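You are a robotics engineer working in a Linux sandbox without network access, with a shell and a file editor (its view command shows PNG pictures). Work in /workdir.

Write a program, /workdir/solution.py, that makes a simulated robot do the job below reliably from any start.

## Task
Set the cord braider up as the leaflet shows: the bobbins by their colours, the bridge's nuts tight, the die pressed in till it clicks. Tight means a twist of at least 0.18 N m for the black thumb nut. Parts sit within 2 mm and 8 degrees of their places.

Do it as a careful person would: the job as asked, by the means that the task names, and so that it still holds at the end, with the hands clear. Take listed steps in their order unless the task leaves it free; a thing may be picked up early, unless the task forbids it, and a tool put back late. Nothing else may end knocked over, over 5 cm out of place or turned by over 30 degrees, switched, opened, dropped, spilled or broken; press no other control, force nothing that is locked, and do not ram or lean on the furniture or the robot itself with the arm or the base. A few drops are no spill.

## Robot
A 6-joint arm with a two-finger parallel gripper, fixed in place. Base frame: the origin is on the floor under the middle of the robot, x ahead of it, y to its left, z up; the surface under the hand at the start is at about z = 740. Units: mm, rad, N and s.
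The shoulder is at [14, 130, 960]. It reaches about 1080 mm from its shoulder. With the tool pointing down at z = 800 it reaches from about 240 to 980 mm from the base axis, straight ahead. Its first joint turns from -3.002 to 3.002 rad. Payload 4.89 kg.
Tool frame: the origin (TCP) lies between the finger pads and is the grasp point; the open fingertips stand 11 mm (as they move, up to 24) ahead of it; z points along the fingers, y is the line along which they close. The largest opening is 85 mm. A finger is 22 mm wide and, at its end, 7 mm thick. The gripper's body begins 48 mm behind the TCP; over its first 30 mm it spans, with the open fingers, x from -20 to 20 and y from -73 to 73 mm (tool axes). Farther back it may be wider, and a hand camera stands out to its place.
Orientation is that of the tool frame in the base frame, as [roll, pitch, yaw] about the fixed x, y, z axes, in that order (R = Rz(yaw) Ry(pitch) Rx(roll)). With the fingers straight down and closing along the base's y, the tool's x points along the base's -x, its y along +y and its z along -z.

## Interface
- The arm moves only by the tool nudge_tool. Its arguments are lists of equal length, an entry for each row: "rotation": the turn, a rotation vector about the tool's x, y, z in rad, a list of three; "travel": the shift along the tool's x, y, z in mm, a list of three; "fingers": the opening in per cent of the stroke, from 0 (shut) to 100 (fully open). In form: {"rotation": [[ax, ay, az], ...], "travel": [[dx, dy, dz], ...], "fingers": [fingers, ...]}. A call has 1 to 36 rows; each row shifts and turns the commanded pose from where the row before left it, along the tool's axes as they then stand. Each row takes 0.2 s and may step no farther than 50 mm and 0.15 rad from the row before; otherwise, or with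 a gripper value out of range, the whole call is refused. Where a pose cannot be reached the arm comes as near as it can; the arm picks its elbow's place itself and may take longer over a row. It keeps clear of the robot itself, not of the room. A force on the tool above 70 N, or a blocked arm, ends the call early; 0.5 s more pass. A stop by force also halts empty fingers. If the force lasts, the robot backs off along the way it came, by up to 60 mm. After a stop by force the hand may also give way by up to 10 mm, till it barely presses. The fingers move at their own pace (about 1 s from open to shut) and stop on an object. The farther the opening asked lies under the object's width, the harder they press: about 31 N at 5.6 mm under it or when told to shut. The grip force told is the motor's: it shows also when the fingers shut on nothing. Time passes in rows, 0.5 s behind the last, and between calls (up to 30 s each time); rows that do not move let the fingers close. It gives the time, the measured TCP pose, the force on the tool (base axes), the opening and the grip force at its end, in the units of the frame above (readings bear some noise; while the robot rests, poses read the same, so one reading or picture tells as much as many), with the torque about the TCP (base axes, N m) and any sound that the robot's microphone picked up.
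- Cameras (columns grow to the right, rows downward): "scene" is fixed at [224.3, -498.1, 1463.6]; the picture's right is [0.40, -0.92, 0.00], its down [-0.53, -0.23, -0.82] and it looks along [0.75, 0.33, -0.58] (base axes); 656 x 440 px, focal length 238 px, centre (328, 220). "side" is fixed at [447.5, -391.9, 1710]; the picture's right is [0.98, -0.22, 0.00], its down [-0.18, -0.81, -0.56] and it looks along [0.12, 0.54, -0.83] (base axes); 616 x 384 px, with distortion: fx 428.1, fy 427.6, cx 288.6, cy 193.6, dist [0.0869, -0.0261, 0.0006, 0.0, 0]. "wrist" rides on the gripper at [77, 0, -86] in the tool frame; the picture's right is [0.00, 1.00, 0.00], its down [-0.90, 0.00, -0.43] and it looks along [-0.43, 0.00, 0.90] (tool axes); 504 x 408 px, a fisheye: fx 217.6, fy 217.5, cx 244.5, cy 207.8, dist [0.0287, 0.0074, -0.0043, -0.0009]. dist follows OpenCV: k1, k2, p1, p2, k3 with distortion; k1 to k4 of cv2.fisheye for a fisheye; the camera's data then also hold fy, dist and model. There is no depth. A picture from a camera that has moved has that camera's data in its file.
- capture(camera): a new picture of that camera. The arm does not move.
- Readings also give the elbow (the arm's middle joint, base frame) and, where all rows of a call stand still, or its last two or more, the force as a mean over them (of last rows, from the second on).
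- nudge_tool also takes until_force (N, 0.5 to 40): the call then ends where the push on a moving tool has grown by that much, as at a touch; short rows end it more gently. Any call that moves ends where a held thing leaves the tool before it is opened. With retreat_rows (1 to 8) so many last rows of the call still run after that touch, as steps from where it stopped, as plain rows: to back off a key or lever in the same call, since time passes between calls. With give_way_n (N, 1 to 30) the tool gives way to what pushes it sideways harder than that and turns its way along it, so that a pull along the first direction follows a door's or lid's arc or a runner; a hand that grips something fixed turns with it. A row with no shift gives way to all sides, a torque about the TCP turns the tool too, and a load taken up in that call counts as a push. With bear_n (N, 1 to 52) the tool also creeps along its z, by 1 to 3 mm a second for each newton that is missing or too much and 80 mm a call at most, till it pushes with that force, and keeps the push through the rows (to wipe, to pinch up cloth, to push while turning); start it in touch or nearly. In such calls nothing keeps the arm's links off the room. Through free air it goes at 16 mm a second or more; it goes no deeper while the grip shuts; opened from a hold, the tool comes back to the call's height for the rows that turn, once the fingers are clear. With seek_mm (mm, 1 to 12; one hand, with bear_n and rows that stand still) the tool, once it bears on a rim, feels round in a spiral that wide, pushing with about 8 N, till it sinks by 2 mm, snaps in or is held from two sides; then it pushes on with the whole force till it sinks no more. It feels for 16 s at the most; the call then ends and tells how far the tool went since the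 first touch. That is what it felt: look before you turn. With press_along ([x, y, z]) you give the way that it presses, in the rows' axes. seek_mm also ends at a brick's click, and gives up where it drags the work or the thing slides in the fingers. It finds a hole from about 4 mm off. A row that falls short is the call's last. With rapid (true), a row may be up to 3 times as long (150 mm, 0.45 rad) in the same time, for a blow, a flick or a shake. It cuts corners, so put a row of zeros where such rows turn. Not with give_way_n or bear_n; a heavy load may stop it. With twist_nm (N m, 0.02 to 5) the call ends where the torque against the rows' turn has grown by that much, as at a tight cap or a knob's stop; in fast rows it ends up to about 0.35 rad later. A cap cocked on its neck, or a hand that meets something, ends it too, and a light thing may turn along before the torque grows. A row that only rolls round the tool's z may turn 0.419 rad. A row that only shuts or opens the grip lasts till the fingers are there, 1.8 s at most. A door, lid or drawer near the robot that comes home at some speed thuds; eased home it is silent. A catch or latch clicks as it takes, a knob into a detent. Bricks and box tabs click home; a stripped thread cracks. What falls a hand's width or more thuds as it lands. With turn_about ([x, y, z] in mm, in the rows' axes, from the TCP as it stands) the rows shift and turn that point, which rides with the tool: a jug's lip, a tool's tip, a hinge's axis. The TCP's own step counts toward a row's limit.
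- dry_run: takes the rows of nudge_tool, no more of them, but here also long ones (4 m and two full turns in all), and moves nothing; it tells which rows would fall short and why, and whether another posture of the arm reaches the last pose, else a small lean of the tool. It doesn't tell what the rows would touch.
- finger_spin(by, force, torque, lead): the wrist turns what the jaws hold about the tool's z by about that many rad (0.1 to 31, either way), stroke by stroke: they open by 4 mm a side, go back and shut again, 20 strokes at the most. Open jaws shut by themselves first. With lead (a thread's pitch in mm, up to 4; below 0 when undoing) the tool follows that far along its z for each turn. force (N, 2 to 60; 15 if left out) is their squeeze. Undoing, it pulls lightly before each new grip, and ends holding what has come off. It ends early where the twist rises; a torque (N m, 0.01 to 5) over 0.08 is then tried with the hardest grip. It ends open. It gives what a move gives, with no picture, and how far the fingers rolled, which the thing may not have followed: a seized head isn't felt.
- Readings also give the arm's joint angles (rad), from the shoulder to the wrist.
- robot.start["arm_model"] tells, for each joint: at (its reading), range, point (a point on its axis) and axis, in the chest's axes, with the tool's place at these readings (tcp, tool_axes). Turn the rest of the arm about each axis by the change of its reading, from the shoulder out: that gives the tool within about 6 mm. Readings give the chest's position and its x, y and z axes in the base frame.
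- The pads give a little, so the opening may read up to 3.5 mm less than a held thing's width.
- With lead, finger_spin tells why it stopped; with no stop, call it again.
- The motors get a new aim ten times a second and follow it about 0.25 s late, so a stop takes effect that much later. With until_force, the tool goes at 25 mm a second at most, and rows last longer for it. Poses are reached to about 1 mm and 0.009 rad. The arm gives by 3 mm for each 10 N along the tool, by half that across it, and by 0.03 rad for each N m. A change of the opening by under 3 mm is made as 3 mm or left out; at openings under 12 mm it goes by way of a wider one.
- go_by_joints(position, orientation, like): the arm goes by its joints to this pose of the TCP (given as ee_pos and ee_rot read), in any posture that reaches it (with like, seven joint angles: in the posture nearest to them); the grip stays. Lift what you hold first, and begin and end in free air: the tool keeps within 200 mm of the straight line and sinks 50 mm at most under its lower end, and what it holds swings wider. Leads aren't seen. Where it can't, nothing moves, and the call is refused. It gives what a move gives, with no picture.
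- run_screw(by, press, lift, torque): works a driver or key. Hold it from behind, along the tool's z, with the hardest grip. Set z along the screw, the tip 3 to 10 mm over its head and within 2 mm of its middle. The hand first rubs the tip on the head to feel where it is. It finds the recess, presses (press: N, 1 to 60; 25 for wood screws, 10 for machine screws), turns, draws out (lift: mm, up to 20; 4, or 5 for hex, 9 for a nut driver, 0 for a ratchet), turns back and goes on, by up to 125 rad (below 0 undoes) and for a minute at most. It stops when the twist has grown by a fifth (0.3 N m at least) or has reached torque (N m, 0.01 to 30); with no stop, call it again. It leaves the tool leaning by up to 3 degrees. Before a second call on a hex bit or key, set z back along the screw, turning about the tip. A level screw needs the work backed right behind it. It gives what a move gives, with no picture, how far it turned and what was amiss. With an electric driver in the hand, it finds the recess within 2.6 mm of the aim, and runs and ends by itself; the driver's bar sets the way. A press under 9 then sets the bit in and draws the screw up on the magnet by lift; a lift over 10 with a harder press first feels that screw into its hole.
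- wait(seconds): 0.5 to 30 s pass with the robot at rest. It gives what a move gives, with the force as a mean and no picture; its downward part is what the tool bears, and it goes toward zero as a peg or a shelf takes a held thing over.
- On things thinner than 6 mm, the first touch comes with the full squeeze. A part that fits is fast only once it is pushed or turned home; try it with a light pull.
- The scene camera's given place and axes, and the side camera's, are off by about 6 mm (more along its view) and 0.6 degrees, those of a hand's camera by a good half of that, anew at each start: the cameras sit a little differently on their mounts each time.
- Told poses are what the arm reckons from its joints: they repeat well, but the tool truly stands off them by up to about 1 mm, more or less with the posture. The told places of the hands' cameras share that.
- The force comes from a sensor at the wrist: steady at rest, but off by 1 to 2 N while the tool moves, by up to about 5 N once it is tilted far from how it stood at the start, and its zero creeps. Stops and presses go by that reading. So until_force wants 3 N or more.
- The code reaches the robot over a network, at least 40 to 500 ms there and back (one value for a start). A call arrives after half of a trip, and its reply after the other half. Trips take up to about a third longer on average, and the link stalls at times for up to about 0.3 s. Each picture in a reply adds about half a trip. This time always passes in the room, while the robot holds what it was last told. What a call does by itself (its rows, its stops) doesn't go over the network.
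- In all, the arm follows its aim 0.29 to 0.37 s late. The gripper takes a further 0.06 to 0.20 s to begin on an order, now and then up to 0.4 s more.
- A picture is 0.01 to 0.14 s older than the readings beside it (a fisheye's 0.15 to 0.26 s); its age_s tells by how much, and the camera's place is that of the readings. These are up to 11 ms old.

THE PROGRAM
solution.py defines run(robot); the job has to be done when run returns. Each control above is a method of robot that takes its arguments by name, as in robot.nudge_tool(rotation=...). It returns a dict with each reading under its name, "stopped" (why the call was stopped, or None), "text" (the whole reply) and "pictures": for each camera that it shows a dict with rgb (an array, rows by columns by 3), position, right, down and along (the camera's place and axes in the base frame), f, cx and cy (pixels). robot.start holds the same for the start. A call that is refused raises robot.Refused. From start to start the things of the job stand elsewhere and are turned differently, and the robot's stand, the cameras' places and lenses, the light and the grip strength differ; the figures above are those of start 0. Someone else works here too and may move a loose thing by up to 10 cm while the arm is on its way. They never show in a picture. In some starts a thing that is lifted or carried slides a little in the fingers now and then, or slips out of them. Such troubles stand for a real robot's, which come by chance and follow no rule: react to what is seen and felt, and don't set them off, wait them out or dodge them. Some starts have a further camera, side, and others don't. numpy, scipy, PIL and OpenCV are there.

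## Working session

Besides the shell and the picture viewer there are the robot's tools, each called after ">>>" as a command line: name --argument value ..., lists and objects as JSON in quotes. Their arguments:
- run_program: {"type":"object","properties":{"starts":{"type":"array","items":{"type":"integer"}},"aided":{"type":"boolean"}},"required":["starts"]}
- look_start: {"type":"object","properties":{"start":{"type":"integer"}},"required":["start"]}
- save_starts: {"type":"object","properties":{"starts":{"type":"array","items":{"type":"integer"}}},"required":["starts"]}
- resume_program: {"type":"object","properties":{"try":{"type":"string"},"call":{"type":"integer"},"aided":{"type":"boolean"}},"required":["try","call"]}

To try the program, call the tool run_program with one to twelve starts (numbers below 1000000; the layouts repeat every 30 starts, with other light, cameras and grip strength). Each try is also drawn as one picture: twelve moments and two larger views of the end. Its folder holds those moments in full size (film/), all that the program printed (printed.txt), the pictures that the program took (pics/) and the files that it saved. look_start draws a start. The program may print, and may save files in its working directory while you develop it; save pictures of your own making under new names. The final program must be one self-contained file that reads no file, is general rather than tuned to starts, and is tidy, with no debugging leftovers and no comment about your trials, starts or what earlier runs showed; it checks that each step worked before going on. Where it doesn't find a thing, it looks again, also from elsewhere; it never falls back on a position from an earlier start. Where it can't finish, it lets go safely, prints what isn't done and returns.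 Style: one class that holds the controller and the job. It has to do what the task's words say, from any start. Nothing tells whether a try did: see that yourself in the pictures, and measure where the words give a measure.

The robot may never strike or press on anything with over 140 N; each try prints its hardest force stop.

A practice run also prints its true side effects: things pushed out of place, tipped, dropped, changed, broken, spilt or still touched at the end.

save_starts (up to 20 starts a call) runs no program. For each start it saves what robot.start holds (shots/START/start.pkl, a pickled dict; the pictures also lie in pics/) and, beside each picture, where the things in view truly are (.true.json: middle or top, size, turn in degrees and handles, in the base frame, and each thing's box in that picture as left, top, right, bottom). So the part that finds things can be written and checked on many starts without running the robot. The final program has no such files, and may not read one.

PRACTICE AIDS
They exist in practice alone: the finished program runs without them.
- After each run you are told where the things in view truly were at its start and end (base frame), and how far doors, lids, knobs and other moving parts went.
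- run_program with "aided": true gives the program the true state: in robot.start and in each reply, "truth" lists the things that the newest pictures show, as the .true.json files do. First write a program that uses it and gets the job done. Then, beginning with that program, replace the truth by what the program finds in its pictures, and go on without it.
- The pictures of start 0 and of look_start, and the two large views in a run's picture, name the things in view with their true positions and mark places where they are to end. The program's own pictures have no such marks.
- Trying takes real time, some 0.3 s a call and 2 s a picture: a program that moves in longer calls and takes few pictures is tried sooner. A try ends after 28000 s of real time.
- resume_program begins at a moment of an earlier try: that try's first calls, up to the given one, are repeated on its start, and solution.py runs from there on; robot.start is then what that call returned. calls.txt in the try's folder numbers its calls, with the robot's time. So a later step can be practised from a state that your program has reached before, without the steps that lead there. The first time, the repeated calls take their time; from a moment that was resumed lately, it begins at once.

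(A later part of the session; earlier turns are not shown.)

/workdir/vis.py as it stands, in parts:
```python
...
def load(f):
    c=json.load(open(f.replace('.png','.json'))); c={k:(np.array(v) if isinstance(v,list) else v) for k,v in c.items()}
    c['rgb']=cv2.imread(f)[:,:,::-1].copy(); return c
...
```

View /workdir/v/a.png

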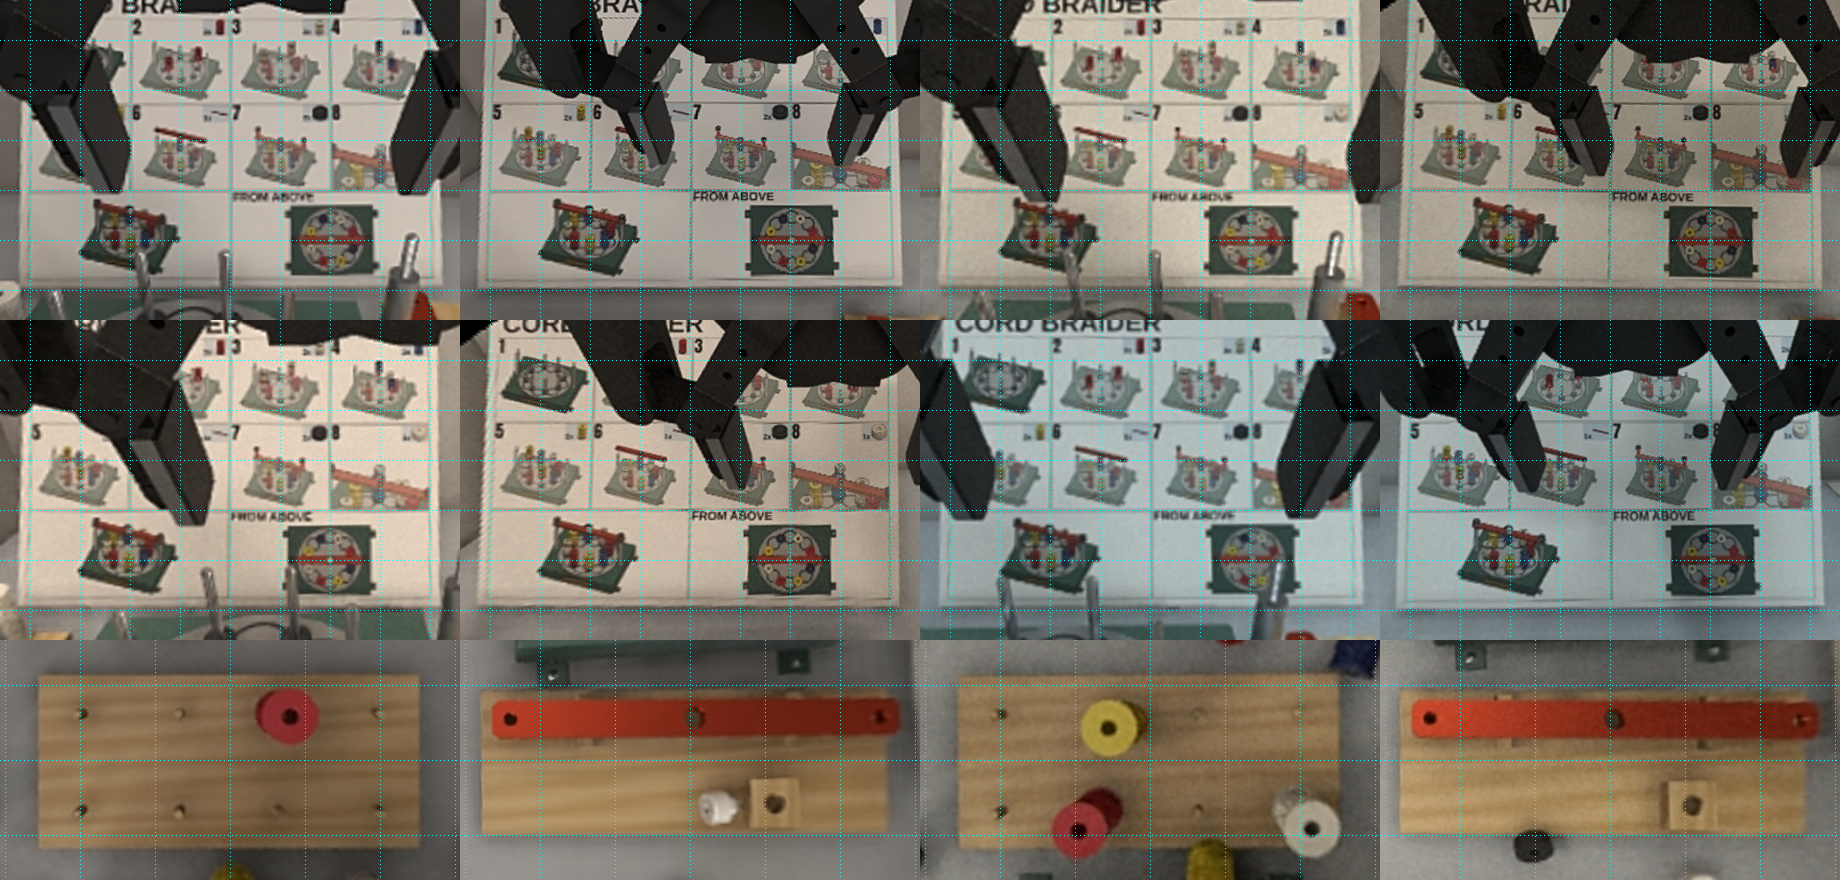

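```bash
cd /workdir && ls && cat vis.py c0.py cal.py
```

```text
ba0.py
c0.py
cal.py
calib.pkl
lib.py
main.py
p0.npy
pics
runs
shots
solution.py
start0
v
vis.py
import numpy as np, cv2, json, glob
def load(f):
    c=json.load(open(f.replace('.png','.json'))); c={k:(np.array(v) if isinstance(v,list) else v) for k,v in c.items()}
    c['rgb']=cv2.imread(f)[:,:,::-1].copy(); return c
def project(c,P):
    P=np.asarray(P,float); d=P-c['position']; x=d@c['right'];y=d@c['down'];z=d@c['along']
    if c.get('model')=='fisheye':
        r=np.hypot(x,y)+1e-9; th=np.arctan2(r,z); k=c['dist']; t2=th*th
        td=th*(1+t2*(k[0]+t2*(k[1]+t2*(k[2]+t2*k[3])))); u=x/r*td; v=y/r*td
    else:
        u=x/z; v=y/z
        if 'dist' in c:
            k1,k2,p1,p2,k3=c['dist']; r2=u*u+v*v; g=1+r2*(k1+r2*(k2+r2*k3))
            u,v=u*g+2*p1*u*v+p2*(r2+2*u*u), v*g+p1*(r2+2*v*v)+2*p2*u*v
    return np.stack([c['cx']+c['f']*u,c['cy']+c.get('fy',c['f'])*v],-1)
def plane(c,o,ex,ey,w,h,s):
    xs=(np.arange(int(w*s))+.5)/s-w/2; ys=(np.arange(int(h*s))+.5)/s-h/2
    P=np.asarray(o)+xs[None,:,None]*np.asarray(ex)+ys[:,None,None]*np.asarray(ey)
    uv=project(c,P).astype(np.float32)
    return cv2.remap(c['rgb'],uv[...,0],uv[...,1],cv2.INTER_CUBIC)
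def save(f,im): cv2.imwrite(f,np.ascontiguousarray(im[:,:,::-1]))
def grid(ims,n):
    h=max(i.shape[0] for i in ims);w=max(i.shape[1] for i in ims)
    ims=[np.pad(i,((0,h-i.shape[0]),(0,w-i.shape[1]),(0,0))) for i in ims]
    while len(ims)%n: ims.append(np.zeros_like(ims[0]))
    return np.vstack([np.hstack(ims[i:i+n]) for i in range(0,len(ims),n)])
def up(im,s): return cv2.resize(im,None,fx=s,fy=s,interpolation=cv2.INTER_CUBIC)
from vis import *
import pickle
def green(rgb):
    f=rgb.astype(np.float32)+4; l=np.log(f)
    m=rgb.min(2)>40
    l=l-np.median((l-l.mean(2,keepdims=True))[m],0)
    return np.clip((l[...,1]-l[...,0]-.08)/.12,0,1)*np.clip((l[...,1]-l[...,2]+.04)/.06,0,1)
S=5.
def coarse(c):
    xs=np.arange(-500,1250,S); ys=np.arange(-1200,1200,S)
    P=np.stack(np.broadcast_arrays(xs[None],ys[:,None],772.),-1)
    uv=project(c,P).astype(np.float32); uv[(P-c['position'])@c['along']<100]=-9
    G=cv2.remap(green(c['rgb']),uv[...,0],uv[...,1],cv2.INTER_LINEAR)
    g=np.arange(-36,37)*S; best=(-9,)
    for a in np.radians(np.arange(0,180,5)):
        u=g[None]*np.cos(a)+g[:,None]*np.sin(a); v=-g[None]*np.sin(a)+g[:,None]*np.cos(a); r=np.hypot(u,v)
        box=(abs(u)<110)&(abs(v)<135); pos=box&(r>105); neg=(r<95)|((abs(u)<150)&(abs(v)<175)&~((abs(u)<125)&(abs(v)<150)))
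        s=cv2.filter2D(G,-1,(pos/pos.sum()-neg/neg.sum()).astype(np.float32))
        i,j=np.unravel_index(s.argmax(),s.shape)
        if s[i,j]>best[0]: best=(round(float(s[i,j]),2),int(xs[j]),int(ys[i]),int(round(np.degrees(a))))
    return best
if __name__=='__main__':
  for s in range(30):
    d=pickle.load(open(f'shots/{s}/start.pkl','rb'))
    print(s,[coarse(c) for c in d['pictures'].values()])
import numpy as np, cv2, math, pickle, glob, time
from scipy.optimize import least_squares
from scipy.spatial.transform import Rotation as Rot
from vis import *
np.set_printoptions(suppress=True,precision=2,linewidth=200)
def Rz(a): return Rot.from_rotvec([0,0,a]).as_matrix()
def corr(c,d):
    c=dict(c); M=np.stack([c['right'],c['down'],c['along']],1)
    c['position']=c['position']+M@d[:3]; M=M@Rot.from_rotvec(d[3:]/200).as_matrix()
    c['right'],c['down'],c['along']=M.T; return c
def track(e=0):
    t=np.radians(np.arange(0,360,2.)); tt=t[abs(np.cos(4*t))>.8]+e; t=t+e
    r=np.r_[105+0*t,74+20*np.cos(4*tt),74-20*np.cos(4*tt)]; a=np.r_[t,tt,tt]
    return np.c_[r*np.cos(a),r*np.sin(a),0*a],np.arange(len(a))>=len(t)
T0,LINE=track(); T1=track(1e-3)[0]
def W(p,T): return p[:3]+T@Rz(p[3]).T
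def lock(c,p,reach=45,turn=10):
    S=1.5; n=int((115+reach)/S); g=np.arange(-n,n+1)*S
    P=W(p,np.stack(np.broadcast_arrays(g[None],g[:,None],0.),-1))
    uv=project(c,P).astype(np.float32)
    im=cv2.remap(np.log(c['rgb'].astype(np.float32).mean(2)+10),uv[...,0],uv[...,1],cv2.INTER_LINEAR,borderMode=cv2.BORDER_REPLICATE)
    im=np.clip(cv2.GaussianBlur(im,(0,0),3)-im,-.15,.3)
    m=int(112/S); g=np.arange(-m,m+1)*S; r=np.hypot(g[None],g[:,None]); th=np.arctan2(g[:,None],g[None]); best=(-9,)
    for a in np.radians(np.arange(-turn,turn+.1,2)):
        t=(abs(abs(r-74)-20*abs(np.cos(4*(th-a))))<2)*.6+(r>105)*.3
        t=cv2.GaussianBlur(t.astype(np.float32),(0,0),.8); t-=cv2.GaussianBlur(t,(0,0),3)
        s=cv2.matchTemplate(im,t,cv2.TM_CCOEFF_NORMED); i,j=np.unravel_index(s.argmax(),s.shape)
        if s[i,j]>best[0]: best=(s[i,j],np.r_[W(p,np.array([j-n+m,i-n+m,0])*S),p[3]+a])
    return best
def measure(c,p,rng):
    uv=project(c,W(p,T0)); t=project(c,W(p,T1))-uv; t/=np.linalg.norm(t,axis=1)[:,None]; n=np.stack([-t[:,1],t[:,0]],1)
    n*=np.sign(((uv-project(c,p[:3]))*n).sum(1))[:,None]
    s=np.arange(-rng-2,rng+2.01,.25); q=(uv[:,None]+s[None,:,None]*n[:,None]).astype(np.float32)
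    pr=cv2.remap(c['rgb'][...,0].astype(np.float32),q[...,0],q[...,1],cv2.INTER_CUBIC)
    sc=np.where(~LINE[:,None],pr[:,5:-11]-pr[:,11:-5],pr[:,2:-14]+pr[:,14:-2]-2*pr[:,8:-8]-abs(pr[:,2:-14]-pr[:,14:-2]))
    k=np.clip(sc.argmax(1),1,sc.shape[1]-2); i=np.arange(len(k)); a,b,cc=sc[i,k-1],sc[i,k],sc[i,k+1]
    off=s[8:-8][k]+.25*np.clip((a-cc)/(2*(a-2*b+cc)-1e-9),-1,1)
    return uv+off[:,None]*n,n,(b>12)&(b>=a)&(b>=cc)&(uv[:,0]>8)&(uv[:,0]<496)&(uv[:,1]>8)&(uv[:,1]<400)
def calib(d,zs=30,verbose=False):
    p=np.r_[d['coarse'][:2],779.5,d['coarse'][2]]; cs=d['views']
    s,p=lock(cs[0],p); ms=[];use=[];sc=[]
    for c in cs:
        s,q=lock(c,p,18,2); sc.append(s)
        if s>.25: ms.append(measure(c,q,2.5)); use.append(c)
    x=np.r_[p,np.zeros(6)]
    def res(x,split=False):
        P=W(x,T0); r=[(((project(corr(c,x[4:]),P)-m[0])*m[1]).sum(1))[m[2]] for c,m in zip(use,ms)]
        return r if split else np.concatenate(r+[x[4:]*.05,[(x[2]-779.5)/zs]])
    for rng in (2.5,1.5,1.25):
        x=least_squares(res,x,loss='soft_l1',f_scale=.25,x_scale=[1,1,1,.01]+[1]*6).x
        rr=res(x,True)
        ms=[measure(corr(c,x[4:]),x,rng) for c in use]
    if verbose: print(x[:3],round(np.degrees(x[3]),2),x[4:],np.array(sc),np.array([1.48*np.median(abs(r)) for r in rr]).max().round(2))
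    return x
def surveys():
    out={}
    for f in sorted(glob.glob('runs/*/survey.pkl')):
        out[int(f.split('start')[1].split('/')[0])]=f
    return dict(sorted(out.items()))
if __name__=='__main__':
    X={}
    for s,f in surveys().items():
        d=pickle.load(open(f,'rb')); t=time.time(); print(s,end=' '); X[s]=calib(d,verbose=True)
    print(time.time()-t)
    pickle.dump(X,open('calib.pkl','wb'))
```

```bash
cd /workdir && cat lib.py main.py && ls runs && python -c "
import json
d=json.load(open('shots/0/pics/000_wrist.true.json')) if __import__('os').path.exists('shots/0/pics/000_wrist.true.json') else None
print(d)
"; ls shots/0 shots/0/*
```

```text
import numpy as np, cv2, math, pickle
from scipy.spatial.transform import Rotation as Rot
def Rrpy(r): return Rot.from_euler('xyz', r).as_matrix()
def Rz(a): return Rot.from_rotvec([0,0,a]).as_matrix()
def Ry(a): return Rot.from_rotvec([0,a,0]).as_matrix()
def Rx(a): return Rot.from_rotvec([a,0,0]).as_matrix()
DOWN=np.diag([-1.,1,-1])
class Arm:
    def __init__(s, robot):
        s.r=robot; s.upd(robot.start); s.f=100; s.log=[]; s.sync()
    def sync(s): s.cp,s.cR=s.p,s.R
    def upd(s, o):
        s.o=o; s.p=np.array(o['ee_pos'],float); s.R=Rrpy(o['ee_rot']); return o
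    def rows(s, p, R, p0=None, R0=None, step=45, ast=0.14):
        p0=s.cp; R0=s.cR
        d=np.asarray(p,float)-p0; w=Rot.from_matrix(R0.T@R).as_rotvec()
        n=max(1,int(math.ceil(max(np.linalg.norm(d)/step,np.linalg.norm(w)/ast))))
        rot=[];tr=[];Rc=R0
        for i in range(n):
            tr.append((Rc.T@d/n).tolist()); rot.append((w/n).tolist()); Rc=Rc@Rot.from_rotvec(w/n).as_matrix()
        return rot,tr
    def go(s,p,R=None,f=None,step=45,**kw):
        R=s.cR if R is None else R
        if f is not None: s.f=f
        rot,tr=s.rows(p,R,step=step)
        for i in range(0,len(rot),36):
            o=s.upd(s.r.nudge_tool(rotation=rot[i:i+36],travel=tr[i:i+36],fingers=[s.f]*len(rot[i:i+36]),**kw))
            if o['stopped']: break
        if o['stopped']:
            d=np.asarray(p,float)-s.cp; k=np.clip((s.p-s.cp)@d/(d@d+1e-9),0,1); s.cp=s.cp+k*d; s.cR=s.cR@Rot.from_rotvec(k*Rot.from_matrix(s.cR.T@R).as_rotvec()).as_matrix()
            if 'measured' in o['stopped']: s.sync()
        else: s.cp=np.asarray(p,float); s.cR=R
        print('go',np.round(p,1),'->',s.p,o['ee_rot'],'F',o['contact_force'],'w',o['gripper_width'],'t',o['time_s'],extra(o) if kw or o['stopped'] else '')
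        return o
    def cap(s,c='wrist'):
        o=s.r.capture(camera=c); s.log.append(o); return o['pictures'][c]
    def lookat(s,target,dist,yaw,elev):
        # camera looks at target from dist, along yaw, pitched elev below horizon
        R=Rz(yaw)@Ry(-(math.pi/2-elev-math.atan2(.4295,.9031)))@DOWN
        al=R@np.array([-.4295,0,.9031])
        c=np.asarray(target)-dist*al
        return c-R@np.array([77,0,-86.]),R
np.set_printoptions(suppress=True,precision=2,linewidth=200)
def extra(o):
    return ' | '.join(l for l in o['text'].split('\n') if l.split(':')[0] not in ('time_s','ee_pos','ee_rot','contact_force','gripper_width','joint angles','elbow','chest position','chest axes',"joints allow a turn about the tool's z of"))
def still(a,n=1,**kw):
    o=a.upd(a.r.nudge_tool(rotation=[[0,0,0]]*n,travel=[[0,0,0]]*n,fingers=[a.f]*n,**kw))
    if kw: a.sync()
    print('still',kw,a.p,'F',o['contact_force'],'w',o['gripper_width'],'t',o['time_s'],extra(o)); return o
B=np.array([717.65,124.53]); YAW=-0.004
def spot(deg,r,z):
    t=math.radians(deg)+YAW; return np.array([B[0]+r*math.cos(t),B[1]+r*math.sin(t),z])
def spin(a,**kw):
    o=a.upd(a.r.finger_spin(**kw)); a.sync()
    print('spin',kw,a.p,o['ee_rot'],'F',o['contact_force'],'w',o['gripper_width'],'t',o['time_s'],o['joint angles'][-1],extra(o)); return o
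def roll(a,ang,st=0.3,dz=0,**kw):
    n=int(math.ceil(abs(ang)/st))
    o=a.upd(a.r.nudge_tool(rotation=[[0,0,ang/n]]*n,travel=[[0,0,dz/n]]*n,fingers=[a.f]*n,**kw)); a.sync()
    print('roll',ang,kw,a.p,o['ee_rot'],'F',o['contact_force'],'w',o['gripper_width'],'t',o['time_s'],o['joint angles'][-1],extra(o)); return o
def nut(a):
    a.cap(); print([(t['centre'],t['yaw'],t['tilt']) for t in a.log[-1].get('truth',[]) if 'nut' in t['name']])
def project(c,P):
    P=np.asarray(P,float); d=P-c['position']; x=d@c['right'];y=d@c['down'];z=d@c['along']
    if c.get('model')=='fisheye':
        r=np.hypot(x,y)+1e-9; th=np.arctan2(r,z); k=c['dist']; t2=th*th
        td=th*(1+t2*(k[0]+t2*(k[1]+t2*(k[2]+t2*k[3])))); u=x/r*td; v=y/r*td
    else:
        z=np.maximum(z,50); u=np.clip(x/z,-2,2); v=np.clip(y/z,-2,2)
        if 'dist' in c:
            k1,k2,p1,p2,k3=c['dist']; r2=np.minimum(u*u+v*v,1.2); g=1+r2*(k1+r2*(k2+r2*k3))
            u,v=u*g+2*p1*u*v+p2*(r2+2*u*u), v*g+p1*(r2+2*v*v)+2*p2*u*v
    return np.stack([c['cx']+c['f']*u,c['cy']+c.get('fy',c['f'])*v],-1)
def green(rgb):
    f=rgb.astype(np.float32)+4; l=np.log(f)
    m=rgb.min(2)>40
    l=l-np.median((l-l.mean(2,keepdims=True))[m],0)
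    return np.clip((l[...,1]-l[...,0]-.08)/.12,0,1)*np.clip((l[...,1]-l[...,2]+.04)/.06,0,1)
S=5.
def coarse(c):
    xs=np.arange(-500,1250,S); ys=np.arange(-1200,1200,S)
    P=np.stack(np.broadcast_arrays(xs[None],ys[:,None],772.),-1)
    uv=project(c,P).astype(np.float32); uv[(P-c['position'])@c['along']<100]=-9
    G=cv2.remap(green(c['rgb']),uv[...,0],uv[...,1],cv2.INTER_LINEAR)
    g=np.arange(-36,37)*S; best=(-9,)
    for a in np.radians(np.arange(0,180,5)):
        u=g[None]*np.cos(a)+g[:,None]*np.sin(a); v=-g[None]*np.sin(a)+g[:,None]*np.cos(a); r=np.hypot(u,v)
        box=(abs(u)<110)&(abs(v)<135); pos=box&(r>105); neg=(r<95)|((abs(u)<150)&(abs(v)<175)&~((abs(u)<125)&(abs(v)<150)))
        s=cv2.filter2D(G,-1,(pos/pos.sum()-neg/neg.sum()).astype(np.float32))
        i,j=np.unravel_index(s.argmax(),s.shape)
        if s[i,j]>best[0]: best=(round(float(s[i,j]),2),int(xs[j]),int(ys[i]),int(round(np.degrees(a))))
    return best
def run(robot):
    import io,contextlib
    a=Arm(robot)
    s,x,y,d=max(coarse(c) for c in robot.start['pictures'].values())
    yaw=math.radians(d)
    if math.cos(yaw)*x+math.sin(yaw)*y<0: yaw-=math.pi
    C=np.array([x,y,0.]); Q=Rz(yaw); err=[]
    truth={}
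    with contextlib.redirect_stdout(io.StringIO()):
      for (u,v,z),dy,el in (((-130,0,1090),0,64.5),((-150,230,1070),0,64.5),((-10,270,1070),-50,66),((-30,130,1090),55,64.5),((-30,-190,1080),75,64.5),((-120,-230,1040),0,64.5),((-150,-60,1010),0,38),((40,-90,1010),0,52)):
        p,R=a.lookat(C+Q@[u,v,z],0,yaw+math.radians(dy),math.radians(el))
        a.go(p,R); err.append(round(float(np.linalg.norm(a.p-p)),1))
        if err[-1]>3: a.sync()
        a.upd(robot.wait(seconds=.5)); a.cap(); o=a.log[-1]; o['ee_pos'],o['ee_rot']=a.o['ee_pos'],a.o['ee_rot']
        for t in o.get('truth',[]): truth[(t['name'],tuple(t['centre']))]=t
    print(err)
    pickle.dump(dict(coarse=(x,y,yaw),views=[dict(o['pictures']['wrist'],ee_pos=o['ee_pos'],ee_rot=o['ee_rot']) for o in a.log],truth=list(truth.values())),open('survey.pkl','wb'))
003_start1
004_start0
005_start0
006_start0
007_start0
008_start0
009_start0
010_start0
011_start0
012_start0
013_start0
014_start1
014_start19
014_start2
014_start28
015_start0
015_start10
015_start11
015_start12
015_start13
015_start3
015_start4
015_start5
015_start6
015_start7
015_start8
015_start9
{'time_s': 0.0, 'things': [{'name': 'scarlet bobbin', 'centre': [548.0, 250.0, 768.0], 'size': [30.0, 30.0, 56.0], 'yaw': -18.0, 'tilt': 0, 'foot_top_z': [740.0, 796.0], 'box': [237, 213, 251, 236]}, {'name': 'ivory bobbin', 'centre': [502.0, 425.0, 768.0], 'size': [30.0, 30.0, 56.0], 'yaw': -148.0, 'tilt': 0, 'foot_top_z': [740.0, 796.0], 'box': [310, 197, 329, 219]}, {'name': 'navy bobbin', 'centre': [903.0, 439.0, 768.0], 'size': [30.0, 30.0, 56.0], 'yaw': 10.0, 'tilt': 0, 'foot_top_z': [740.0, 796.0], 'box': [293, 304, 308, 324]}, {'name': 'lemon bobbin', 'centre': [718.0, 279.0, 768.0], 'size': [30.0, 30.0, 56.0], 'yaw': -92.0, 'tilt': 0, 'foot_top_z':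 [740.0, 796.0], 'box': [249, 267, 262, 288]}, {'name': 'ivory bobbin', 'centre': [805.0, 276.0, 771.0], 'size': [30.0, 30.0, 56.0], 'yaw': -166.0, 'tilt': 0, 'foot_top_z': [743.0, 799.0], 'box': [248, 288, 259, 309]}, {'name': 'scarlet bobbin', 'centre': [748.0, 397.0, 776.0], 'size': [30.0, 30.0, 56.0], 'yaw': -90.0, 'tilt': 0, 'foot_top_z': [748.0, 804.0], 'box': [288, 274, 304, 296]}, {'name': 'lemon bobbin', 'centre': [681.0, 467.0, 768.0], 'size': [30.0, 30.0, 56.0], 'yaw': 76.0, 'tilt': 0, 'foot_top_z': [740.0, 796.0]}, {'name': 'navy bobbin', 'centre': [531.0, 329.0, 768.0], 'size': [30.0, 30.0, 56.0], 'yaw': 101.0, 'tilt': 0, 'foot_top_z': [740.0, 796.0], 'box': [271, 207, 287, 230]}, {'name': 'die bridge', 'centre': [721.0, -58.0, 762.0], 'size': [264.0, 24.0, 8.0], 'yaw': -3.0, 'tilt': 0, 'foot_top_z': [758.0, 766.0], 'box': [128, 233, 144, 272]}, {'name': 'black thumb nut', 'centre': [462.0, -137.0, 747.0], 'size': [26.0, 26.0, 14.0], 'yaw': 93.0, 'tilt': 0, 'foot_top_z': [740.0, 754.0], 'box': [93, 184, 103, 195]}, {'name': 'black thumb nut', 'centre': [713.0, -188.0, 747.0], 'size': [26.0, 26.0, 14.0], 'yaw': 122.0, 'tilt': 0, 'foot_top_z': [740.0, 754.0], 'box': [104, 258, 113, 267]}, {'name': 'braiding die', 'centre': [737.0, -117.0, 759.0], 'size': [22.0, 22.0, 18.0], 'yaw': -86.0, 'tilt': 90, 'foot_top_z': [744.0, 774.0], 'box': [123, 267, 131, 276]}]}
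shots/0/start.pkl

shots/0:
pics
start.pkl

shots/0/pics:
000_scene.json
000_scene.png
000_scene.true.json
000_side.json
000_side.png
000_side.true.json
000_wrist.json
000_wrist.png
000_wrist.true.json
```

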